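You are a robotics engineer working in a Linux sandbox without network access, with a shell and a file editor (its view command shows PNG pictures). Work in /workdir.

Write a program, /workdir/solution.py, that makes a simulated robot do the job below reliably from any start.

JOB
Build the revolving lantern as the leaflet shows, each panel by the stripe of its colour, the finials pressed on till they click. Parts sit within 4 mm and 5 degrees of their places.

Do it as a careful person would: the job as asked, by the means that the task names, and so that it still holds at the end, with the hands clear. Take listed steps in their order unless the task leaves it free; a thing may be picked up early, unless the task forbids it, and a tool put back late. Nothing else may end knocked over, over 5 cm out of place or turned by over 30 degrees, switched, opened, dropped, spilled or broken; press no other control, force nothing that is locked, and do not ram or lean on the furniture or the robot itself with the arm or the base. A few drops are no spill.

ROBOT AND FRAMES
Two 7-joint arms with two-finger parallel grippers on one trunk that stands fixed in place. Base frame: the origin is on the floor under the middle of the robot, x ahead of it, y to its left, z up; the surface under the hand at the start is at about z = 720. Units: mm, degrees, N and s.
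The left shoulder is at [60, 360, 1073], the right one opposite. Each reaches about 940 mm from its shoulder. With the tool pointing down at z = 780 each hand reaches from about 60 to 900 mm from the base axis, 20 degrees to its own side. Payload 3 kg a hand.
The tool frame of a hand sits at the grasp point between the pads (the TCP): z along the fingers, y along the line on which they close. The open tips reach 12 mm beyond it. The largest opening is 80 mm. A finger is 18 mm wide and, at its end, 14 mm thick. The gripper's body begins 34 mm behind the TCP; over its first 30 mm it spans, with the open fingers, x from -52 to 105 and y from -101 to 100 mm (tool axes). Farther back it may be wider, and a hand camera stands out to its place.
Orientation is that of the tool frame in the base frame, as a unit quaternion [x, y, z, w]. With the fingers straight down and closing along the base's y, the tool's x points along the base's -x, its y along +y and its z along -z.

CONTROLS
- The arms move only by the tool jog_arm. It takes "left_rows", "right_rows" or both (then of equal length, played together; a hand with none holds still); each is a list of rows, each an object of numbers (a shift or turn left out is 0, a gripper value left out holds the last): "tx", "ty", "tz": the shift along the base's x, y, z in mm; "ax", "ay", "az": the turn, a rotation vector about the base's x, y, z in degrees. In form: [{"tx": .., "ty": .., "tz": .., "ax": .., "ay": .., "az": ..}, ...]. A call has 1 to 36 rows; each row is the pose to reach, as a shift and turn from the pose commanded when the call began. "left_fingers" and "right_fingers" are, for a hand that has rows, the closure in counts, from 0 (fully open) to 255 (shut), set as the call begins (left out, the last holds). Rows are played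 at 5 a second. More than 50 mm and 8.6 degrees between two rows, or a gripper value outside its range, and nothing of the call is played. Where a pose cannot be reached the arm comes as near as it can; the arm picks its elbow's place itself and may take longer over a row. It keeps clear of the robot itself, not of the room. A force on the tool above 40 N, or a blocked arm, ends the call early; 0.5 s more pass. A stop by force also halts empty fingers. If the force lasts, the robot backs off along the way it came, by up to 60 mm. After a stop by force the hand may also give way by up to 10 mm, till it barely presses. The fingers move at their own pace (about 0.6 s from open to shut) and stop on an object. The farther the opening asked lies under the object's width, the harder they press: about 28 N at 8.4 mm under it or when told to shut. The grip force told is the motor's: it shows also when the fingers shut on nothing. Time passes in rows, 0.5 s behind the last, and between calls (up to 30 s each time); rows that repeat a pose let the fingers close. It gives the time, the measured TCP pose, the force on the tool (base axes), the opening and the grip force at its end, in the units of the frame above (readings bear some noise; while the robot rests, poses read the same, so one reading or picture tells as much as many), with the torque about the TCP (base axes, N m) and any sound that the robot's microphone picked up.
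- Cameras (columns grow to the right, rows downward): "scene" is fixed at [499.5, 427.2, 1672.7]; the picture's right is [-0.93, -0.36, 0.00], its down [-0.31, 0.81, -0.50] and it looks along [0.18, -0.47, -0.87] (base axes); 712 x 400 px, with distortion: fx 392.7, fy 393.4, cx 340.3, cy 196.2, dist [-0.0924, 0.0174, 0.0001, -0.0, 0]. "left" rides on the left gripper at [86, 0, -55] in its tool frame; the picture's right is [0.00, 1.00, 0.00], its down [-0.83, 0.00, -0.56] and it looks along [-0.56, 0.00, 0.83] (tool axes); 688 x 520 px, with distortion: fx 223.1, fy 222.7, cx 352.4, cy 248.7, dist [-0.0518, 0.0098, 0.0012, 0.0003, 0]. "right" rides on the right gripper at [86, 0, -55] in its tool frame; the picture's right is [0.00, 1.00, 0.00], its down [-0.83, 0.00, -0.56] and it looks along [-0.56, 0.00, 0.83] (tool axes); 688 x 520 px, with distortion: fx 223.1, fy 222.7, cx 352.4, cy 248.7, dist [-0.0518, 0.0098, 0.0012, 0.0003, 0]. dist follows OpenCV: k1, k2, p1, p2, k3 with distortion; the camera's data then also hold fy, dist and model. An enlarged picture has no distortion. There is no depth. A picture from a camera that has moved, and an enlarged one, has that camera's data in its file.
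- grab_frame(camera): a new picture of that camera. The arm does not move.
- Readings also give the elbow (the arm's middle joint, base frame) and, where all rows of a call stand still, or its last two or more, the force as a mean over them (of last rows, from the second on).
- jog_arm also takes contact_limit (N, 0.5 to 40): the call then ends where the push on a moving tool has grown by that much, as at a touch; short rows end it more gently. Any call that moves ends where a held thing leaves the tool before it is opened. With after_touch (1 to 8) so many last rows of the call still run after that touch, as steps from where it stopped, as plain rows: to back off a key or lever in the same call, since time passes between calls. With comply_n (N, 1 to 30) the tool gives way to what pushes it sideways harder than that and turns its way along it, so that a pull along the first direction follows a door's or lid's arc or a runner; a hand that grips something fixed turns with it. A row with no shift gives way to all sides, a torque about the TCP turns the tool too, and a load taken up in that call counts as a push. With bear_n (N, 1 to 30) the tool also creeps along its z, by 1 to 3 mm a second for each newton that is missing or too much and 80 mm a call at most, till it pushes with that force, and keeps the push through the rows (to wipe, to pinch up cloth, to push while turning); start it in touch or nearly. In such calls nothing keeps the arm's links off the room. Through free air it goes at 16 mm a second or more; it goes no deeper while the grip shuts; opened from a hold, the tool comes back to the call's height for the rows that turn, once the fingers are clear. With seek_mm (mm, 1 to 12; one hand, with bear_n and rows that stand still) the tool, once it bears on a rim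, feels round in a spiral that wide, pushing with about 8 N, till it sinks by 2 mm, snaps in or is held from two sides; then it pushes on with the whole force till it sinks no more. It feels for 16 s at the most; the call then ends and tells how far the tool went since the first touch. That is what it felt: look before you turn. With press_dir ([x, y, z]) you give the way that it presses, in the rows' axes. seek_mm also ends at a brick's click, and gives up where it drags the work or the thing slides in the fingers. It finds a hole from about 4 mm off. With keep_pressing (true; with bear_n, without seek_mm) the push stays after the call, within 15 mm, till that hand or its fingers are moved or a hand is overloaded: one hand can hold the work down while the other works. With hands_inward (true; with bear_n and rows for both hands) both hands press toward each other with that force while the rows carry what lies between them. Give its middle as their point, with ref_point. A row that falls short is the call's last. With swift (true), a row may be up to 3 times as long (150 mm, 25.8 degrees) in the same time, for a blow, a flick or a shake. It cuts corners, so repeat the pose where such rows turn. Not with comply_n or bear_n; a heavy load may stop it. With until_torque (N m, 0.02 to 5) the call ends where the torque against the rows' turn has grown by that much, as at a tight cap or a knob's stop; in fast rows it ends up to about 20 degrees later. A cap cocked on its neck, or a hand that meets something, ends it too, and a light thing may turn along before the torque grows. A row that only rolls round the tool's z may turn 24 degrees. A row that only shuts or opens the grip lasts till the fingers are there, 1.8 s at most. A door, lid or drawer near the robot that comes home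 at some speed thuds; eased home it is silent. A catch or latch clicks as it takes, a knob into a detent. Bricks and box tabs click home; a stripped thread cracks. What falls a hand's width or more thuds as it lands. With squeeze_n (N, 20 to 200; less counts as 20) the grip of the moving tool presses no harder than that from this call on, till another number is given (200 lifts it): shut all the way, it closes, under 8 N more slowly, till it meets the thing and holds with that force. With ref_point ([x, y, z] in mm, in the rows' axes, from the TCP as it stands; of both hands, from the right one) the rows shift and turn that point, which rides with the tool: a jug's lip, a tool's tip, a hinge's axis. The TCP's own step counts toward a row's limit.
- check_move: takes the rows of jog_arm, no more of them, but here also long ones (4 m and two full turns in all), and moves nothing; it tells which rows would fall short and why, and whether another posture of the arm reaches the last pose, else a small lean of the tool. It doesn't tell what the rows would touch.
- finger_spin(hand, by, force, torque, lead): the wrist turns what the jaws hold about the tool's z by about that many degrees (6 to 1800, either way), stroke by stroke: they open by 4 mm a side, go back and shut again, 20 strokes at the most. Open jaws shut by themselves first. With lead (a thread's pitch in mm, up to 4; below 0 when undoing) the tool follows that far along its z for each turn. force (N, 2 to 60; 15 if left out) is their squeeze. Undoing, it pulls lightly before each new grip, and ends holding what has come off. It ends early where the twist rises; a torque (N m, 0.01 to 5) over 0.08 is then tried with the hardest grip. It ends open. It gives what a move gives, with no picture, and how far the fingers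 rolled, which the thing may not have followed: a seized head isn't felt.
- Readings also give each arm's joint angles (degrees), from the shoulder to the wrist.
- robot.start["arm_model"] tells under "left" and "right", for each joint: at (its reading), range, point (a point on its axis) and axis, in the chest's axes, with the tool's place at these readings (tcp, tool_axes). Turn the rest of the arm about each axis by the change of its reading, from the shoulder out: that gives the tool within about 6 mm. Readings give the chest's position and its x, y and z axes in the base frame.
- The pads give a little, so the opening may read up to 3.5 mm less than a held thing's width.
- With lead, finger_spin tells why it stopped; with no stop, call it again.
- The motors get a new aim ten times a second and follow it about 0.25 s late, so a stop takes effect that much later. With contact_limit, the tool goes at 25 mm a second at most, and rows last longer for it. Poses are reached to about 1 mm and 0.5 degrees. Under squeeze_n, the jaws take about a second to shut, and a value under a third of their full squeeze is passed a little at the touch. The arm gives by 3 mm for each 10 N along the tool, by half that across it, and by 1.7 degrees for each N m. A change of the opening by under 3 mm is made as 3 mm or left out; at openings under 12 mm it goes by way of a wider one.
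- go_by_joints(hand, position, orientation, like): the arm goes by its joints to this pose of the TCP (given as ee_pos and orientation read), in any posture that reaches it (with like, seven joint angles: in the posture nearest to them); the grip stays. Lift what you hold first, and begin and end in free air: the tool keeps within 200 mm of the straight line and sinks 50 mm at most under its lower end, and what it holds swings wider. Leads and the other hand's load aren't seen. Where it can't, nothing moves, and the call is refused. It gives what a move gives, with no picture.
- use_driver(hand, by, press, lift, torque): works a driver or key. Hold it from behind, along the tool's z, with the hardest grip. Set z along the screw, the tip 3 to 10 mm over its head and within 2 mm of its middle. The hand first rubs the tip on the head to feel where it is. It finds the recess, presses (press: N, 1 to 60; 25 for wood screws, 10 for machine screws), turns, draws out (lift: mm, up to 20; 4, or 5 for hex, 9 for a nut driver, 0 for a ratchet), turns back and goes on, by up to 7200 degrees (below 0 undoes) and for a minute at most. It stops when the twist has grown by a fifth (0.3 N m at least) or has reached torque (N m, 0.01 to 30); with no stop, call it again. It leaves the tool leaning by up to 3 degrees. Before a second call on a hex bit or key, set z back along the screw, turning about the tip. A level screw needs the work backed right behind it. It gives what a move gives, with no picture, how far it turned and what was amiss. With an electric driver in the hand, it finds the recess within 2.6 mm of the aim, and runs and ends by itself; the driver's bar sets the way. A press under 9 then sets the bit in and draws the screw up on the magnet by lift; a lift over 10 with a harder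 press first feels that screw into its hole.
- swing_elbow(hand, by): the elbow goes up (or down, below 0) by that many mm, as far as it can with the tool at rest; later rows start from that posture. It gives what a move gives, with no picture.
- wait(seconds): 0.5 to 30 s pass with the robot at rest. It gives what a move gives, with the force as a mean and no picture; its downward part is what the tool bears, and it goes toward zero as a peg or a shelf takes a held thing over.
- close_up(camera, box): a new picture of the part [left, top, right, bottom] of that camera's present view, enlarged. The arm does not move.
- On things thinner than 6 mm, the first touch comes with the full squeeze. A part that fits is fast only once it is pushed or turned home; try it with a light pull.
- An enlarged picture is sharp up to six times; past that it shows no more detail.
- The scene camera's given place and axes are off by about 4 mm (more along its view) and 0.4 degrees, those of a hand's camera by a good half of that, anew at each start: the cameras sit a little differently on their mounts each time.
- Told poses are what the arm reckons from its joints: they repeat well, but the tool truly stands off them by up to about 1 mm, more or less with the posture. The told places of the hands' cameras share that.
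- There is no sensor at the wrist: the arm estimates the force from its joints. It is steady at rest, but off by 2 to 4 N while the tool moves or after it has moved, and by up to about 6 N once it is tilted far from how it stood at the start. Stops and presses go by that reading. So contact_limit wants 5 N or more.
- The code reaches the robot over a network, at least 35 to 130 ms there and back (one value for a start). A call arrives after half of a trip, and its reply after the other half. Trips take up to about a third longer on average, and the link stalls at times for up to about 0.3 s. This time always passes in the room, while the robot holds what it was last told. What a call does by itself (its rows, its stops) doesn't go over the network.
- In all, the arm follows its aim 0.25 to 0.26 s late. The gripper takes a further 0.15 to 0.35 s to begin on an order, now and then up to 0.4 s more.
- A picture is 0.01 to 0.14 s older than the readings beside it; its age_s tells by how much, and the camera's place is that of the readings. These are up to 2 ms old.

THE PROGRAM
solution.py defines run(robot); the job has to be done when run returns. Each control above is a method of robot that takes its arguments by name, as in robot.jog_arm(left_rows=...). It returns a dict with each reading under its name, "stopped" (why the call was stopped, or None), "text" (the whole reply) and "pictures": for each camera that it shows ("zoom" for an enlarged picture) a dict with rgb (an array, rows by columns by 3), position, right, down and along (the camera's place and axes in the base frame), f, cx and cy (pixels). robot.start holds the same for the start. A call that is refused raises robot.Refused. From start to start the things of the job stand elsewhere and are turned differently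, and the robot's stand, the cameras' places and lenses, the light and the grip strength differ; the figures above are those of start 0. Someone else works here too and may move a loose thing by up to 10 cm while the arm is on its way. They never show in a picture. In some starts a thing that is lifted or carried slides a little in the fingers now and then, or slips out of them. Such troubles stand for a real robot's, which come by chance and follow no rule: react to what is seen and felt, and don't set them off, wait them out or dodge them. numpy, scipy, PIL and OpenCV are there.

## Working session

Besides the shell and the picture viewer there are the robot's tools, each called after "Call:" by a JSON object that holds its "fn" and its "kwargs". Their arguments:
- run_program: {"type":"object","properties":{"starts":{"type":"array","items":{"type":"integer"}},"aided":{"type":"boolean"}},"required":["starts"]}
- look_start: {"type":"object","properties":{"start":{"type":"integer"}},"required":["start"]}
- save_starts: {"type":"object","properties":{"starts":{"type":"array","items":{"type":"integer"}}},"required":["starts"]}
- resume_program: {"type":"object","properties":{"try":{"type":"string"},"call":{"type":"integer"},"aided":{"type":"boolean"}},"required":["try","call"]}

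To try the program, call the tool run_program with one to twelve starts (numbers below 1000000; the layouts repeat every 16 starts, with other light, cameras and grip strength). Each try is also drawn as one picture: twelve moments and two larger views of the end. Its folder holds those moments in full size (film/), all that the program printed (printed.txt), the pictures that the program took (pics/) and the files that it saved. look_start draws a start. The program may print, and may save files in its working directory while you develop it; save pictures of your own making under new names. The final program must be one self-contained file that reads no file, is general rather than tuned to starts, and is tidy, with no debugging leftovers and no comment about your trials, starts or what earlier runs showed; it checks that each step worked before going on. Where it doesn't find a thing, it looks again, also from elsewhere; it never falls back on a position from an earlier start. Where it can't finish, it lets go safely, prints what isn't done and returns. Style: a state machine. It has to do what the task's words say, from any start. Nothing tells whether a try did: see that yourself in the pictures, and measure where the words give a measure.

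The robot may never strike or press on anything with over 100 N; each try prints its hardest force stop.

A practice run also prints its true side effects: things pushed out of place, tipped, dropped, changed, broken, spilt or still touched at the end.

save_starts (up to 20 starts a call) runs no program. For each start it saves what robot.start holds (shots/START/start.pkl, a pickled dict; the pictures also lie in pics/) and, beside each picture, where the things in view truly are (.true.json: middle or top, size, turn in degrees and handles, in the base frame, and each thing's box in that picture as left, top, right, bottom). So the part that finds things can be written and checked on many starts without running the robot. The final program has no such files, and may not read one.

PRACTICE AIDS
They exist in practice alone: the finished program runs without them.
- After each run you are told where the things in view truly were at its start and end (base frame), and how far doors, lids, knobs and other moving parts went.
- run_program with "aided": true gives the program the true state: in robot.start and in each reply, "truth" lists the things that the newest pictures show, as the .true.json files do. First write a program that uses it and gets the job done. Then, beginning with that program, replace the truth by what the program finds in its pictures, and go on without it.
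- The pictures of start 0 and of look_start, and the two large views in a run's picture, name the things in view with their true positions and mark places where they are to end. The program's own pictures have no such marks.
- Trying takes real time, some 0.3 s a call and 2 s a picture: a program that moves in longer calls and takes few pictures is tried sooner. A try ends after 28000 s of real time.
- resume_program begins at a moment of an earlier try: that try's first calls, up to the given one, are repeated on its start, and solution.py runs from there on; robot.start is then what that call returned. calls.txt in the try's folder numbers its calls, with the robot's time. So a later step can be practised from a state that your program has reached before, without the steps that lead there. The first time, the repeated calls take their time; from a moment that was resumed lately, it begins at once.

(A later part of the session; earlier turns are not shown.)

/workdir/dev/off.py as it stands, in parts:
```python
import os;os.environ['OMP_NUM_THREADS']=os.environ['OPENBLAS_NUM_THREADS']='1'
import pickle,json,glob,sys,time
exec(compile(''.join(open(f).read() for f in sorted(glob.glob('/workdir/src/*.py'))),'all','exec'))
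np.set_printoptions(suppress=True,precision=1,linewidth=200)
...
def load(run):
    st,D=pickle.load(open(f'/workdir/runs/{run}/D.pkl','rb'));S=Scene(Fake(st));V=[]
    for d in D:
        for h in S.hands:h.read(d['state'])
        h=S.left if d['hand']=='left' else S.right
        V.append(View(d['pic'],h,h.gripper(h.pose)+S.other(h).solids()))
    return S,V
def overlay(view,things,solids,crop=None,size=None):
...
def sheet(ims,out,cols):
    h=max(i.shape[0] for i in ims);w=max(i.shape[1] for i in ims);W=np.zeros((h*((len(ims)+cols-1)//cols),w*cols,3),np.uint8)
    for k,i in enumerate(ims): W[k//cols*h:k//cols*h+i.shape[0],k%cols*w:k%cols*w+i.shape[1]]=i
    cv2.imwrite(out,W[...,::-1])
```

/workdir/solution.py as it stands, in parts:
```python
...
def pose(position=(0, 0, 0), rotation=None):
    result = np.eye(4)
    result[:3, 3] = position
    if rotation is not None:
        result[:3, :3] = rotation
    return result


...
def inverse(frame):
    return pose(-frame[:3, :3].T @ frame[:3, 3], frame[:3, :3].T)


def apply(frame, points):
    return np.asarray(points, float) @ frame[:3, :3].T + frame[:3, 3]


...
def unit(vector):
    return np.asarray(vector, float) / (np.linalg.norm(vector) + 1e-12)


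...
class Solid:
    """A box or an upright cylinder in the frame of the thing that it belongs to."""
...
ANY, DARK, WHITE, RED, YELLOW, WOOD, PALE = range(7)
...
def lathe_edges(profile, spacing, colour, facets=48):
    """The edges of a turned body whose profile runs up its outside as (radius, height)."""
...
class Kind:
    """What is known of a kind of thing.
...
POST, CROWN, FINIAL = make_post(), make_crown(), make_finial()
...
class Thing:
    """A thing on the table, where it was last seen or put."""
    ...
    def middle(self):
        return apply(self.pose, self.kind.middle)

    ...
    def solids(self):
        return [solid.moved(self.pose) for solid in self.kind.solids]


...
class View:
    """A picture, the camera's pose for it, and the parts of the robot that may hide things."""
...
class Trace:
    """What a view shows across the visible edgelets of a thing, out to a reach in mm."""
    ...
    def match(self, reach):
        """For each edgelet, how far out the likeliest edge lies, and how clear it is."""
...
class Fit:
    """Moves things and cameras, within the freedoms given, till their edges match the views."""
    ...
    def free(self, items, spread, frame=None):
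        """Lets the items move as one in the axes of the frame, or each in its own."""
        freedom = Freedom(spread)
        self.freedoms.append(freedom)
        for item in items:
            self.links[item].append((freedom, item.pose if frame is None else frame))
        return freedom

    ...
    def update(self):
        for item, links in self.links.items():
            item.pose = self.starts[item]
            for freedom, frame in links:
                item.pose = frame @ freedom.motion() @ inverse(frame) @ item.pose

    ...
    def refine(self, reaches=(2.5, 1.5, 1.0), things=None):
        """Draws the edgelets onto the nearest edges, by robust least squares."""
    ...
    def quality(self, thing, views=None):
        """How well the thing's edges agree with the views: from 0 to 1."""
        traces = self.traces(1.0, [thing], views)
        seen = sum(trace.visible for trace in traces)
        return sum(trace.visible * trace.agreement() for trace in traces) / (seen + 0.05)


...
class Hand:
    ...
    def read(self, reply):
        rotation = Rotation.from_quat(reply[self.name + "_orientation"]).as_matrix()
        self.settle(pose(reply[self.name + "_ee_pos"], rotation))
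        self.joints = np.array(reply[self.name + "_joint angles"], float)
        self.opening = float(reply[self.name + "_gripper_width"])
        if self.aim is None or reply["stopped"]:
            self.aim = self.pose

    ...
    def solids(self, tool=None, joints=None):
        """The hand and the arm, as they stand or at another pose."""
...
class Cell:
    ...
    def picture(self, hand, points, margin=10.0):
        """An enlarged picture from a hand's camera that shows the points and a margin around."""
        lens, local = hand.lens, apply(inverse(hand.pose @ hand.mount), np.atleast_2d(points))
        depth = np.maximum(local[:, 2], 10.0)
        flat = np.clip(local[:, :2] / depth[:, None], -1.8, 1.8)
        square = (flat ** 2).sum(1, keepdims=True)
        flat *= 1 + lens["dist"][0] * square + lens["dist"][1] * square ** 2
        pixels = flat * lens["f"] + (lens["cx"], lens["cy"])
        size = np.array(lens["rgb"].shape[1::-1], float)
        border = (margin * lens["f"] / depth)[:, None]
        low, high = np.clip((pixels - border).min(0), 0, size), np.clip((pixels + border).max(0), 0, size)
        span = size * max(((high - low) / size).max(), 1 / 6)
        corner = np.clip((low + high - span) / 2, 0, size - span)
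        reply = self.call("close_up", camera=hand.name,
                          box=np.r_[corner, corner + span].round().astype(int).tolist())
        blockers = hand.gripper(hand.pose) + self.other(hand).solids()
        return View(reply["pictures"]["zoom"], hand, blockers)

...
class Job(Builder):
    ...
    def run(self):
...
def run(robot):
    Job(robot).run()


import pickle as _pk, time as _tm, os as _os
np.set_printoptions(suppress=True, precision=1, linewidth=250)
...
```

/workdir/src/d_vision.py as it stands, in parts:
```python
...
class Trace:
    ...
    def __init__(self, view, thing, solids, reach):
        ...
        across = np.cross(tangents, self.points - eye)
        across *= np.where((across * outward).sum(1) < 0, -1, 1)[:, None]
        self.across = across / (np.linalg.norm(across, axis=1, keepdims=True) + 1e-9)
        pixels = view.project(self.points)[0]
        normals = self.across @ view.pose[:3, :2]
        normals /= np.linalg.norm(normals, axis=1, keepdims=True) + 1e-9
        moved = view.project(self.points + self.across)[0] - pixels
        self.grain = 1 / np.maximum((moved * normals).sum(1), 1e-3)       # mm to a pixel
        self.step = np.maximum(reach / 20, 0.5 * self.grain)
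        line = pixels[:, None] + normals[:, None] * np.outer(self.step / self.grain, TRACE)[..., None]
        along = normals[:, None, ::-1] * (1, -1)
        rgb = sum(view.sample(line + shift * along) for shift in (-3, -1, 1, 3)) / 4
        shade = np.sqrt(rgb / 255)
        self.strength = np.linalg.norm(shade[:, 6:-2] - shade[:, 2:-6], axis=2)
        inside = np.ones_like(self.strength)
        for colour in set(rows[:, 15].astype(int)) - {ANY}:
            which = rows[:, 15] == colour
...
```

```bash
cd /workdir && cat a.txt; grep -v ' find ' runs/014_start12/log.txt | grep -v ' gauge ' | cut -c1-175 | tail -n +1
```

```text
5 drag0:inf drag15:14.1 drag30:7.2 drag44:4.8 5s [-181 130 t8] finia r c10(1 4) sl112/211 31s; [-181 -160 t8] base r c1(0 0) sl51/93 25s; FAIL slow [(array([-180.8,  130. ,   12.5]), 0.0), (array([-124.1,  -15.9,    7.8]), -159.14131569486227), (array([-111.2,  -46. ,    8. ]), 95.51720197517113), (array([-180.8, -160. ,   12.5]), 0.0)] total 101s
#26 site drag 0 worst 4.66
#26 task finial [-118.7 -106.4    8.8] tilt 86 right c11.0 to [-182.6  129.9    2.1] tilt 8 z [ 0.9 -3.5 -9.3] [ 8.1 -2.2 -5.4] t=22 real=55 cpu=14
#29 confirm quality 0.48 moved [1.1 0.4 0.3]
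#31 grip width 16.50 off [ 0.1 -0.3 -0.3]
   #36 jog_arm stopped=stopped in row 6 (right hand): the force on the tool changed by as much as was asked; the commanded pose now lies on the row's line, as far along as the
#39 aside finial [-184.4  130.    13.1] tilt 0 q 0.29 off [-2.   0.1 -1.6]
#47 task finial [-123.7   61.7    9. ] tilt 88 right c20.3 to [-182.6 -130.1    3.6] tilt 19 z [-0.8  1.1 -9.9] [ 6.2  6.2 -4.8] t=77 real=127 cpu=30
#49 confirm quality 0.56 moved [-0.2 -0.5 -0.6]
#51 grip width 16.60 off [0.4 0.1 0.6]
#59 aside finial [-183.7 -131.2   13.1] tilt 0 q 0.29 off [-1.4 -1.  -3. ]
#67 task finial [-111.6  -42.2    8.9] tilt 88 right c11.3 to [-170.1   -0.1    9.2] tilt 87 z [  0.1   0.3 -10. ] [ -0.5   0.  -10. ] t=132 real=198 cpu=44
#69 confirm quality 0.61 moved [ 0.7 -1.5 -0.1]
#71 grip width 24.40 off [0.3 0.1 0.3]
#79 aside finial [-182.7    2.8    9.8] tilt 87 q 0.65 off [-0.2  3.   0.2]
#79 task finial [-182.7    2.8    9.8] tilt 87 left c10.8 to [-62.7 399.9   2.2] tilt 8 z [ 4.6  0.  -8.9] [-3.9 -6.8 -6.2] t=169 real=249 cpu=55
#82 confirm quality 0.41 moved [-1.  -0.2 -0.3]
#89 task finial [-183.     2.4    8.1] tilt 86 left c11.7 to [-62.7 399.9   2.2] tilt 8 z [ 4.4 -0.  -9. ] [-3.9 -6.8 -6.2] t=202 real=282 cpu=68
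#92 confirm quality 0.43 moved [1.8 0.3 0.6]
#94 grip width 16.50 off [ 0.1 -0.3  0.4]
#101 aside finial [-63.4 402.   13.2] tilt 0 q 0.28 off [-1.   2.1 -1.5]
#107 task tea light [-198.2   59.9   16.5] tilt 0 right c1.4 to [ 0.1 30.9 22.1] tilt 0 z [  0.   0. -10.] [ -0.1   0.  -10. ] t=250 real=327 cpu=71
#109 confirm quality 0.71 moved [ 1.4  0.4 -0.6]
#111 grip width 33.10 off [0.2 0.2 0.1]
#123 lined off [-0.3 -0.2  0.7] turn [ 0.1 -0.1 -0. ]
#126 enter depth 4.86 F [0.5 2.  0.7]
#127 lower left [ 0.4  0.2 -0. ] F [0.4 2.  0.3]
#131 inspect off 0.35 turned 0.35 at [-0.1 30.6 21.8]
#131 task tea light [-212.5  -59.4   11.8] tilt 42 right c3.3 to [  0.5 -31.2  22.3] tilt 0 z [ 6.7  0.  -7.4] [ -0.  -0. -10.] t=284 real=372 cpu=74
#133 confirm quality 0.72 moved [ 0.9 -0.6 -1.3]
#135 grip width 33.10 off [0.4 0.2 0. ]
#145 lined off [ 0.9 -0.1  1. ] turn [-0.1 -0.2 -0. ]
#148 enter depth 4.20 F [0.9 1.5 0.4]
#149 lower left [ 0.3 -0.2 -0.4] F [1.1 1.5 1.2]
#153 inspect off 0.16 turned 0.72 at [ -0.1 -31.3  21.9]
#153 task spindle [-145.3  399.4   59.1] tilt 0 right c3.4 to [0.3 0.2 6.4] tilt 0 z [ 6.  -2.1 -7.7] [ 6.2  1.7 -7.7] t=316 real=409 cpu=76
#156 confirm quality 0.86 moved [-0.3  0.8 -0.1]
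#158 grip width 6.90 off [ 0.2  0.  -0.4]
#169 lined off [-0.  -0.2  1.1] turn [0.1 0.4 0. ]
#172 enter depth 5.39 F [-0.5  1.5  0.5]
#174 lower left [ 0.  -0.2  0.2] F [-1.1  1.4  3.4]
#178 inspect off 1.08 turned 0.35 at [ 0. -0.  7.]
#178 task carousel [  78.6 -221.6   34. ] tilt 1 right c2.5 to [ 0.5 -0.3 72.2] tilt 0 z [ -0.1   0.1 -10. ] [ -0.   0. -10.] t=356 real=452 cpu=78
#180 confirm quality 0.73 moved [0.4 0.5 0.2]
#182 grip width 12.00 off [ 0.4 -0.4 -0.3]
#194 lined off [ 0.3 -0.5  1. ] turn [ 0.2  0.2 -0. ]
#197 enter depth 5.37 F [0.1 1.3 0.3]
#199 lower left [-0.1 -0.4 -0.1] F [-0.1  2.   0.3]
#203 inspect off 0.97 turned 1.06 at [-0.   0.5 71.8]
#203 task post [-145.5  200.1   79.2] tilt 0 right c1.5 to [58.2 58.2  8.1] tilt 0 z [ 0.   1.8 -9.8] [ 1.7  0.  -9.9] t=391 real=499 cpu=80
#206 confirm quality 0.73 moved [ 0.6  0.2 -0.9]
#208 grip width 18.90 off [-0.   0.5  0.5]
#219 lined off [-0.5  0.2  0.6] turn [ 0.1  0.1 -0.4]
#222 enter depth 3.66 F [0.  2.  0.3]
#224 lower left [-0.2  0.3  1. ] F [2.  2.7 2. ]
#228 inspect off 0.16 turned 2.05 at [58.1 58.3  8.1]
#228 task post [-146.   300.3   79.6] tilt 0 right c1.1 to [ 58.5 -58.    7.4] tilt 0 z [ -0.   0. -10.] [ -0.   0. -10.] t=427 real=559 cpu=82
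#231 confirm quality 0.71 moved [ 0.8  0.2 -1.5]
#233 grip width 18.70 off [ 0.2 -0.4 -0.1]
#246 lined off [0.1 0.1 1.1] turn [ 0.   0.  -0.2]
#249 enter depth 5.10 F [1.2 2.3 0.5]
#251 lower left [-0.1 -1.1  1.2] F [-0.7 -0.3  1.3]
#255 inspect off 1.22 turned 3.45 at [ 57.4 -59.    8.8]
#255 task post [-145.5  350.3   79.4] tilt 0 right c1.2 to [-57.7  58.1   8. ] tilt 0 z [ -0.   0. -10.] [ -0.   0. -10.] t=468 real=631 cpu=83
#259 confirm quality 0.77 moved [ 0.3  0.  -1.4]
#261 grip width 18.70 off [ 0.4  0.7 -0.4]
#272 lined off [-0.1 -0.3  1. ] turn [-0.2  0.2  0.1]
#275 enter depth 4.54 F [1.1 3.3 0.2]
#277 lower left [ 0.  -0.   0.3] F [-0.4  2.6  1.3]
#281 inspect off 0.41 turned 1.38 at [-57.9  58.4   8. ]
#281 task post [-145.4  250.1   79. ] tilt 0 right c0.9 to [-57.6 -57.9   8. ] tilt 0 z [ -0.   0. -10.] [ -0.  -0. -10.] t=506 real=693 cpu=85
#284 confirm quality 0.75 moved [ 2.2 -0.2 -1.3]
#286 grip width 18.90 off [ 0.2  0.4 -0. ]
#297 lined off [0.3 0.1 0.8] turn [0.  0.2 0. ]
#300 enter depth 4.87 F [-1.1  2.9 -0.5]
#302 lower left [ 0.4  0.  -0. ] F [-0.6  2.6  0.6]
#306 inspect off 0.70 turned 0.50 at [-57.9 -57.8   7.9]
#306 task red panel [ -41.9 -362.6   59.4] tilt 1 right c4.6 to [58.5  0.2 28.1] tilt 0 z [-0.2 -1.7 -9.9] [ 0.   1.8 -9.8] t=541 real=767 cpu=87
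#308 confirm quality 0.54 moved [ 0.3 -0.1 -0.3]
#310 grip width 2.30 off [-0.2  0.2 -0.1]
#324 lined off [-0.3 -0.1  1.1] turn [0.  0.2 0.1]
#327 enter depth 4.75 F [1.3 2.9 0.7]
#329 lower left [ 0.4 -0.5  0.3] F [0.3 2.8 0.6]
#333 inspect off 1.79 turned 1.56 at [59.  -1.5 26.3]
#333 task yellow panel [ -43.  -225.7   59.3] tilt 2 right c1.6 to [-0.1 57.4 28.4] tilt 0 z [ -0.3  -0.  -10. ] [ -0.   0. -10.] t=590 real=838 cpu=89
#336 confirm quality 0.56 moved [ 1.2  0.6 -0.1]
#338 grip width 2.30 off [ 0.2  0.3 -0.1]
#352 lined off [ 0.  -0.3  1.6] turn [-0.3  0.1  0.1]
#355 enter depth 5.10 F [ 0.5  2.4 -0.4]
#357 lower left [ 0.3 -0.8  0.1] F [0.5 3.2 1.2]
#361 inspect off 2.35 turned 0.29 at [-0.1 56.8 25.9]
#361 task yellow panel [  22.7 -362.9   59. ] tilt 2 right c1.4 to [  0.2 -58.1  27.9] tilt 0 z [ -0.3  -0.  -10. ] [ -0.  -0. -10.] t=642 real=914 cpu=92
#363 confirm quality 0.55 moved [ 0.8  0.2 -0.3]
#365 grip width 2.30 off [ 0.3  0.5 -0.3]
#377 lined off [ 0.2 -0.4  1. ] turn [ 0.2 -0.1  0. ]
#380 enter depth 5.00 F [1.  2.6 0.5]
#382 lower left [ 0.3  0.4 -0. ] F [1.5 2.9 0.1]
#386 inspect off 2.85 turned 0.21 at [  1.9 -57.4  29.9]
#386 task red panel [  22.3 -225.7   59.4] tilt 2 right c2.3 to [-57.5   0.1  27.4] tilt 0 z [ -0.3  -0.  -10. ] [  0.   0. -10.] t=678 real=968 cpu=93
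#388 confirm quality 0.52 moved [ 1.1  0.1 -0.2]
#390 grip width 2.30 off [-0.1  0.2 -0. ]
#400 lined off [-0.2  0.5  1.5] turn [ 0.2  0.1 -0. ]
#402 enter depth 5.88 F [0.  1.  0.2]
#404 lower left [-0.4  0.   0.4] F [0.7 2.7 1.3]
#407 inspect off 2.11 turned 0.49 at [-57.7   1.8  28.3]
#407 task crown [  0.1 270.4  11.4] tilt 0 right c2.1 to [ -0.3  -0.9 147.6] tilt 0 z [-0.1  1.7 -9.9] [ 1.8  0.  -9.8] t=714 real=1025 cpu=95
#410 confirm quality 0.80 moved [ 0.3 -1.   0.2]
#412 grip width 25.50 off [ 0.4  0.4 -0.1]
#423 lined off [-0.2 -0.3  1.6] turn [ 0.2  0.2 -0.4]
#426 enter depth 5.23 F [ 0.2  3.7 -0.4]
#428 lower left [-0.1  0.   0.6] F [ 0.   4.2 -0.5]
#432 inspect off 1.52 turned 0.70 at [  1.5   0.2 148. ]
#432 task finial [-150.3   29.9   12.5] tilt 1 right c0.7 to [ 58.1  58.5 155.4] tilt 0 z [ 1.5  0.8 -9.9] [ 1.6  0.6 -9.8] t=752 real=1073 cpu=99
#434 confirm quality 0.59 moved [ 0.3 -0.2  0.3]
#436 grip width 16.40 off [-0.2  0.2  0. ]
#449 lined off [ 0.2 -0.2  0.7] turn [-0.2  0.2 -0. ]
#452 PRINT Trouble: the finial isn't in the hand as it should be.
#452 recover
#452 finish
#453 PRINT Not in place: finial, finial, finial, finial.
end t=778 real=1111 cpu=100
```

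View /workdir/runs/014_start12/film.png

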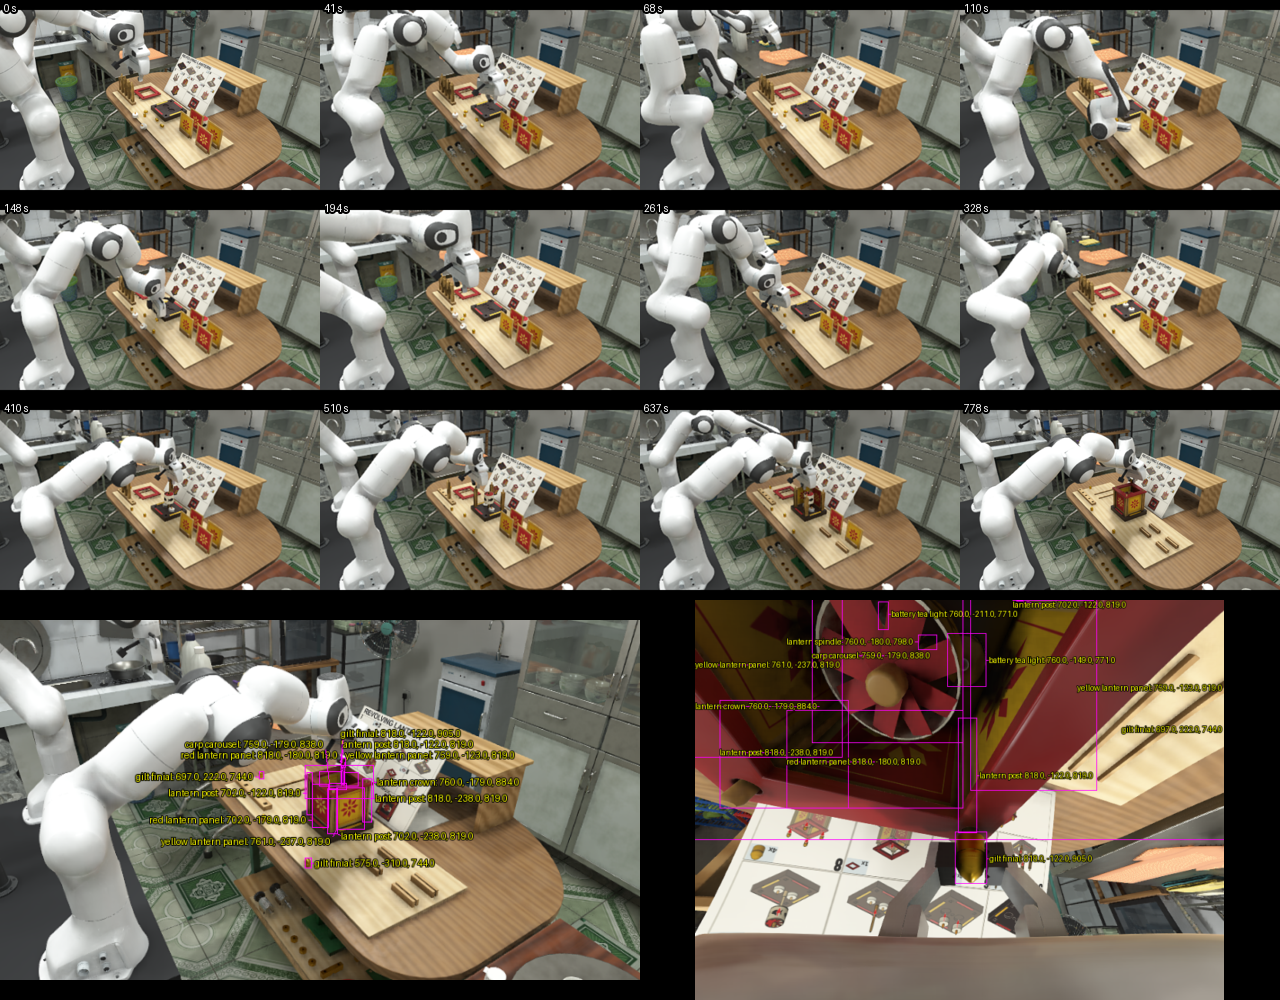

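```bash
cd /workdir/runs/014_start12 && grep gauge log.txt | awk 'NR%3==0 || NR>52' | cut -c1-130; python - <<'E'
import cv2,numpy as np,glob
a=[cv2.imread(glob.glob('ov/%03d_*'%n)[0]) for n in (39,82,434,452)]
a=[np.hstack([x[150:450,200:600] for x in a[:2]]+[a[2][150:450,200:600],np.zeros((300,400,3),np.uint8)]),a[3]]
cv2.imwrite('/workdir/m0.png',np.vstack(a))
E
```

```text
#126 gauge q 0.55 fq 0.75 own [-0.2  0.1 -0.   0.1 -0.1  0.1] whole [-0.   0.1  0.1 -0.1]
#142 gauge q 0.46 fq 0.76 own [-0.4 -0.1  0.2 -0.1  0.1 -0.1] whole [ 0.2 -0.2  0.1 -0. ]
#163 gauge q 0.65 fq 0.78 own [-2.3  1.4  0.7 -0.2  0.  -1.1] whole [-0.1 -0.6 -0.4  0. ]
#178 gauge q 0.77 fq 0.77 own [0.4 0.1 1.4 0.  0.3 0.1] whole [-0.1  0.1  0.2 -0. ]
#197 gauge q 0.66 fq 0.75 own [-0.2 -0.3  0.2 -0.4 -0.1  0.3] whole [ 0.4  0.1 -0.   0. ]
#216 gauge q 0.79 fq 0.78 own [-0.4 -0.1  0.  -0.2  0.  -0.8] whole [ 0.1  0.  -0.2  0. ]
#239 gauge q 0.79 fq 0.74 own [ 2.   1.4 -0.6  0.4  0.4  0.2] whole [ 0.1 -0.  -0.2  0.1]
#255 gauge q 0.80 fq 0.75 own [-1.  -1.9  0.8  0.   0.3 -1.8] whole [-0.2  0.2 -0.2  0. ]
#275 gauge q 0.74 fq 0.75 own [ 0.4  0.2 -0.3 -0.1  0.  -0.6] whole [-0.4  0.2 -0.1 -0. ]
#294 gauge q 0.81 fq 0.75 own [ 0.1 -0.3  0.6 -0.   0.1 -0.2] whole [-0.1 -0.1 -0.3  0. ]
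#317 gauge q 0.60 fq 0.77 own [-2.   1.2 -0.4  0.1 -0.1  0.1] whole [-0.4 -0.6 -0.5  0.3]
#333 gauge q 0.58 fq 0.79 own [ 0.8 -0.3 -2.3 -1.4 -0.2 -0.1] whole [0.3 0.1 0.3 0. ]
#355 gauge q 0.64 fq 0.76 own [-0.3 -0.2  0.3  0.   0.  -0. ] whole [ 0.  0. -0. -0.]
#374 gauge q 0.67 fq 0.79 own [ 0.3  0.2  0.2 -0.1 -0.   0. ] whole [-0.2  0.2  0.   0.1]
#394 gauge q 0.57 fq 0.77 own [-1.   1.2 -0.1 -0.  -0.3 -0.5] whole [-0.6 -0.7  0.  -0.2]
#407 gauge q 0.58 fq 0.75 own [ 0.   0.5  0.8 -0.1 -0.3  0.1] whole [ 0.1  0.2 -0.1 -0. ]
#426 gauge q 0.73 fq 0.77 own [ 0.3 -0.1 -0.4 -0.1  0.1  0. ] whole [-0.3  0.1  0.3  0. ]
#441 gauge q 0.46 fq 0.73 own [-1.8  1.4  1.  -0.1  6.7 -0.3] whole [-0.4  0.1  0.4 -0.1]
#445 gauge q 0.47 fq 0.75 own [ 0.5  0.1 -0.4 -0.5 -2.4  0.2] whole [-0.2 -0.   0.2 -0. ]
#452 gauge q 0.34 fq 0.70 own [-1.8 -0.2  0.6  0.5  5.9 -0.2] whole [ 0.2 -0.   0.  -0. ]
```

View /workdir/m0.png

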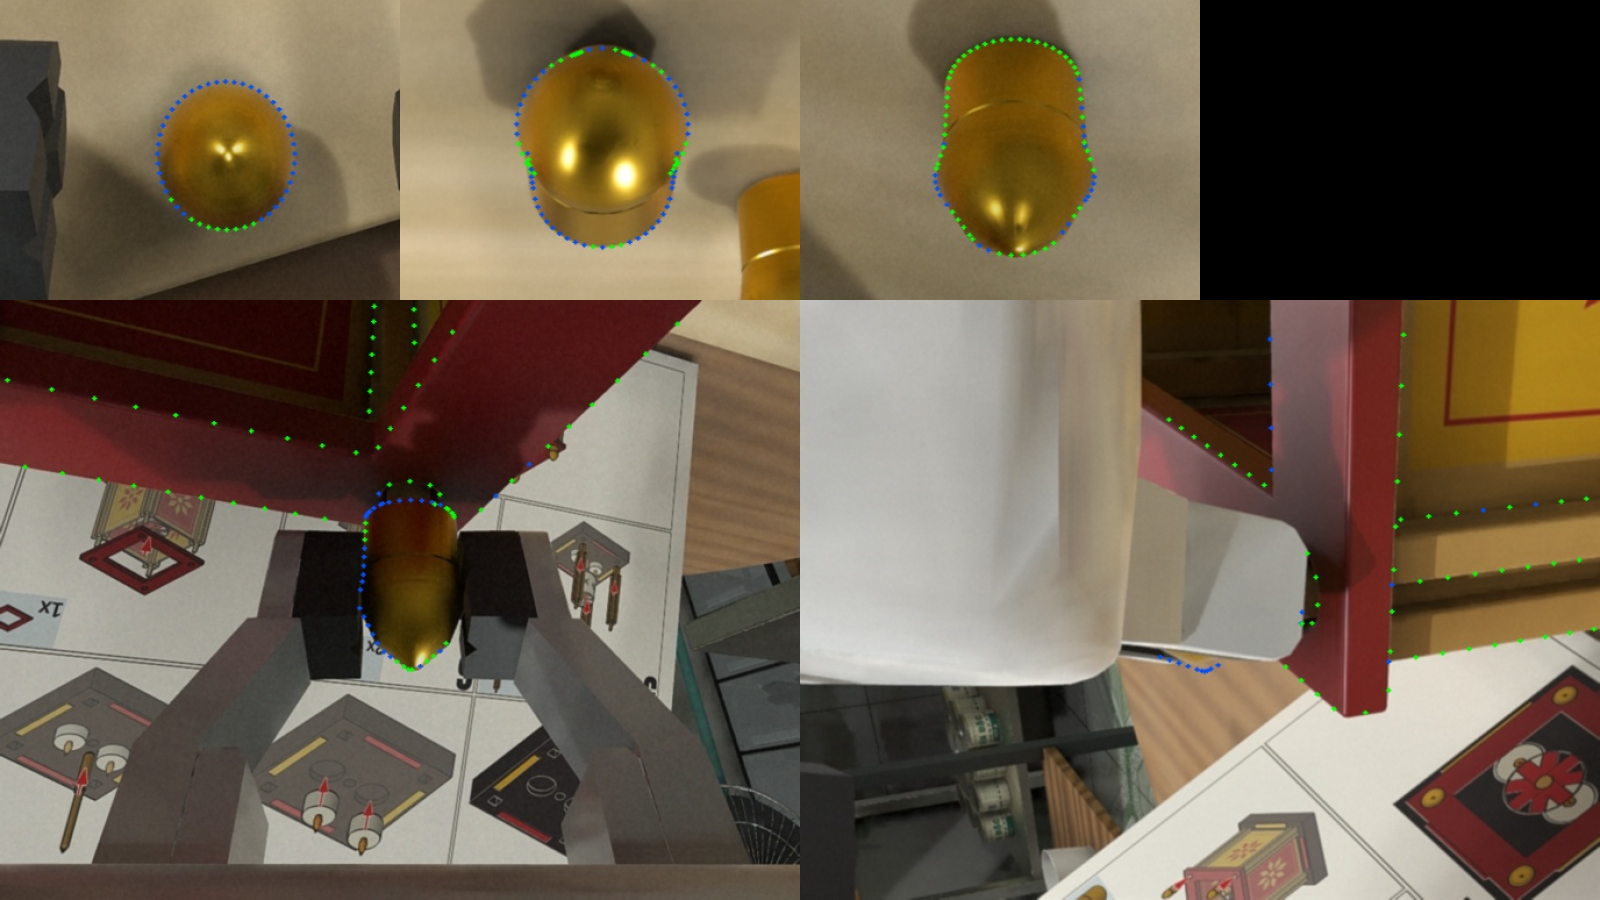

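```bash
cd /workdir && cat > dev/replay.py <<'E'
import os;os.environ['OMP_NUM_THREADS']=os.environ['OPENBLAS_NUM_THREADS']='1'
import pickle,glob,sys,time,json,cv2,numpy as np
np.set_printoptions(suppress=True,precision=1,linewidth=200)
class Stop(BaseException):pass
def records(run):
    f=open(f'/workdir/runs/{run}/replies.pkl','rb');out=[]
    try:
        while True:out.append(pickle.load(f))
    except EOFError:return out
class Replay:
    class Refused(Exception):pass
    def __init__(s,run,until):
        s.run=run;r=records(run);s.start=r[0];s.rec=r[1:];s.i=0;s.n=0;s.until=until;s.t=0
    def __getattr__(s,name):
        def f(**k):
            if s.n>=s.until or s.i>=len(s.rec):raise Stop()
            nm,kk,reply=s.rec[s.i];s.i+=1
            if nm!=name:print('diverged at',s.n,nm,name);raise Stop()
            if isinstance(reply,str):raise s.Refused(reply)
            s.n+=1
            if name=='close_up':reply['pictures']['zoom']['rgb']=cv2.imread(f'/workdir/runs/{s.run}/pics/{s.n:03d}_zoom.png')[...,::-1].copy()
            return reply
        return f
def replay(run,until,note=None,fresh=False):
    """gives (job, namespace) as they were after call `until`"""
    src=open(f'/workdir/runs/{run}/solution.py').read();src=src[:src.index('import pickle as _pk')]
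    if fresh:src=''.join(open(f).read() for f in sorted(glob.glob('/workdir/src/*.py')))
    G={};exec(compile(src,'sol','exec'),G);G['print']=lambda *a:None
    if note:G['Scene'].note=note
    job=G['Job'](Replay(run,until))
    try:job.run()
    except Stop:pass
    return job,G
E
cat > dev/r1.py <<'E'
exec(open('/workdir/dev/replay.py').read())
C=[]
def note(self,what,thing=None,views=(),**k):
    if what in('confirm','aside') and thing.kind.name=='finial' or what=='gauge' and thing.kind.name=='finial':
        v=views[0];C.append((self.robot.n,thing.pose,dict(rgb=v.rgb,pose=v.pose,focus=v.focus,centre=v.centre,size=v.size,blockers=[(b.frame,b.half,b.is_round) for b in v.blockers]),v.hand.board_colour))
t=time.time();job,G=replay('014_start12',452,note);print(job.robot.n,len(C),time.time()-t)
pickle.dump(C,open('/workdir/fin.pkl','wb'))
print({k:v for k,v in job.robot.rec[35][2].items() if k not in('pictures','text') and 'left' not in k});print(job.robot.rec[35][2]['stopped'])
E
python dev/r1.py | cut -c1-1500
cat > dev/r2.py <<'E'
exec(open('/workdir/dev/off.py').read())
from scipy.optimize import minimize
C=pickle.load(open('/workdir/fin.pkl','rb'));VS=[]
class H:mount_error=np.eye(4)
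for n,P,d,bc in C:
    v=View.__new__(View);v.__dict__.update(d);v.told=v.pose;v.blockers=[Solid(*b) for b in d['blockers']];v.hand=H();v.hand.board_colour=bc;VS.append((n,P,v))
hs=[0.6,11.3,13,15,17,19,21,23,24.5]
r=np.array([8.1,8.1,8.4,8.6,8.2,7.2,5.7,3.5,1.2])
for it in range(4):
    prof=[(0,0),(r[0]-.6,0)]+list(zip(r,hs))+[(0,25)]
    K=Kind('f',FINIAL.solids,[lathe_edges(prof,1.5,YELLOW)],36);hh=[];oo=[];ww=[];qs=[]
    for n,P,v in VS:
        th=Thing(K,P);f=Fit([v],[th],[]);f.free([th],(1,1,.2,2,2,2) if n<436 else (.5,.5,.5,1,1,1),pose(th.middle()));f.refine((1.5,1,.7));qs.append(f.quality(th))
        tr=Trace(v,th,th.solids(),1.);o,w=tr.match(.8);l=apply(inverse(th.pose),tr.points);rad=unit(l[0])
        a=tr.across@th.pose[:3,:3];c=(a[:,:2]*l[:,:2]).sum(1)/np.maximum(np.hypot(l[:,0],l[:,1]),.01)
        hh+=list(l[:,2][c>.6]);oo+=list((o/c)[c>.6]);ww+=list(w[c>.6])
    hh,oo,ww=map(np.array,(hh,oo,ww))
    d=np.array([np.median(oo[m]) if (m:=(abs(hh-h)<(5 if h<12 and 0 else 1.3))&(ww>.5)).sum()>4 else 0 for h in hs]);r=r+d
    print(np.round(r,2).tolist(),np.round(qs,2).tolist())
E
python dev/r2.py
```

```text
[ WARN:0@0.568] global loadsave.cpp:275 findDecoder imread_('/workdir/runs/014_start12/pics/006_zoom.png'): can't open/read file: check file path/integrity
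Traceback (most recent call last):
  File "/workdir/dev/r1.py", line 6, in <module>
    t=time.time();job,G=replay('014_start12',452,note);print(job.robot.n,len(C),time.time()-t)
                        ~~~~~~^^^^^^^^^^^^^^^^^^^^^^^^
  File "<string>", line 31, in replay
  File "sol", line 1859, in run
  File "sol", line 1868, in survey
  File "sol", line 1424, in take_stock
  File "sol", line 1394, in tour
  File "sol", line 1167, in picture
  File "sol", line 1051, in call
  File "<string>", line 21, in f
TypeError: 'NoneType' object is not subscriptable
Traceback (most recent call last):
  File "/workdir/dev/r2.py", line 3, in <module>
    C=pickle.load(open('/workdir/fin.pkl','rb'));VS=[]
                  ~~~~^^^^^^^^^^^^^^^^^^^^^^^^^
FileNotFoundError: [Errno 2] No such file or directory: '/workdir/fin.pkl'
```

```bash
cd /workdir && ls runs/014_start12/pics/*.png | wc -l; ls runs/014_start12/pics/*.png | sed -n '1,12p;$p' | xargs -n1 basename | tr '\n' ' '; grep -c close_up runs/014_start12/calls.txt; du -sh runs/014_start12
```

```text
162
000_left.png 000_right.png 000_scene.png 001_zoom.png 003_zoom.png 004_zoom.png 007_zoom.png 008_zoom.png 010_zoom.png 011_zoom.png 014_zoom.png 015_zoom.png 495_zoom.png 159
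107M	runs/014_start12
```

```bash
cd /workdir && python - <<'E'
s=open('dev/replay.py').read()
s=s.replace("s.t=0\n","s.t=0;s.files=sorted(glob.glob(f'/workdir/runs/{run}/pics/*_zoom.png'),key=lambda f:int(f.split('/')[-1].split('_')[0]))\n",1).replace("f'/workdir/runs/{s.run}/pics/{s.n:03d}_zoom.png'","s.files.pop(0)")
open('dev/replay.py','w').write(s)
E
python dev/r1.py | cut -c1-1500; python dev/r2.py
```

```text
452 13 97.55266690254211
{'stopped': "stopped in row 6 (right hand): the force on the tool changed by as much as was asked; the commanded pose now lies on the row's line, as far along as the tool got", 'time_s': 62.4, 'right_ee_pos': [571.4, -47.5, 750.8], 'right_orientation': [0.871, -0.117, 0.473, 0.061], 'right_ft_force': [-1.9, 1.2, 1.9], 'right_ft_torque': [0.0, -0.01, 0.16], 'right_gripper_width': 16.5, 'right_gripper_force': 30.1, 'right_joint angles': [57.0, 43.1, -18.4, 116.3, -104.5, 36.7, -20.7], 'right_elbow': [230.9, -145.3, 1250.1], "right joints allow a turn about the tool's z of": [140.0, -190.0], 'chest position': [0.2, 0.1, 1072.7], 'chest axes': [[1.0, 0.0, 0.0], [0.0, 1.0, 0.0], [0.0, 0.0, 1.0]], 'stopped in row 6 (right hand)': "the force on the tool changed by as much as was asked; the commanded pose now lies on the row's line, as far along as the tool got"}
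stopped in row 6 (right hand): the force on the tool changed by as much as was asked; the commanded pose now lies on the row's line, as far along as the tool got
[8.11, 8.19, 8.54, 8.49, 8.09, 7.23, 5.65, 3.48, 1.2] [0.44, 0.41, 0.57, 0.43, 0.6, 0.67, 0.43, 0.44, 0.38, 0.58, 0.5, 0.51, 0.36]
[8.11, 8.23, 8.6, 8.4, 7.96, 7.23, 5.7, 3.47, 1.2] [0.48, 0.43, 0.6, 0.47, 0.6, 0.67, 0.43, 0.42, 0.4, 0.61, 0.52, 0.51, 0.36]
[8.11, 8.2, 8.58, 8.38, 7.87, 7.22, 5.51, 3.46, 1.2] [0.49, 0.43, 0.62, 0.46, 0.61, 0.68, 0.44, 0.44, 0.42, 0.64, 0.52, 0.51, 0.36]
[8.12, 8.22, 8.58, 8.32, 7.72, 7.23, 5.53, 3.44, 1.2] [0.5, 0.44, 0.63, 0.47, 0.61, 0.68, 0.43, 0.45, 0.42, 0.63, 0.5, 0.51, 0.37]
```

```bash
cd /workdir && python - <<'E'
p='/workdir/src/d_vision.py';s=open(p).read()
s=s.replace("self.step = np.maximum(reach / 20, 0.5 * self.grain)","self.step = np.maximum(max(reach / 20, 0.13), 0.5 * self.grain)")
open(p,'w').write(s)
E
sed -i 's/^r=np.array.*/r=np.array([8.1,8.2,8.55,8.45,8.0,7.2,5.6,3.5,1.2])/' dev/r2.py; python dev/r2.py | tail -2; cat >> dev/r2.py <<'E'
ims=[]
for n,P,v in VS[:12]:
    th=Thing(K,P);f=Fit([v],[th],[]);f.free([th],(1,1,.2,2,2,2) if n<436 else (.5,.5,.5,1,1,1),pose(th.middle()));f.refine((1.5,1,.7));ims.append(overlay(v,[th],th.solids(),th,260))
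sheet(ims,'/workdir/m0.png',6)
E
python dev/r2.py >/dev/null
```

```text
[8.11, 8.46, 8.71, 8.61, 7.87, 7.12, 5.88, 3.51, 1.2] [0.65, 0.51, 0.73, 0.62, 0.81, 0.8, 0.58, 0.55, 0.49, 0.82, 0.56, 0.57, 0.41]
[8.1, 8.46, 8.73, 8.64, 7.82, 7.07, 5.89, 3.51, 1.2] [0.65, 0.5, 0.73, 0.62, 0.81, 0.8, 0.56, 0.6, 0.49, 0.83, 0.58, 0.57, 0.41]
```

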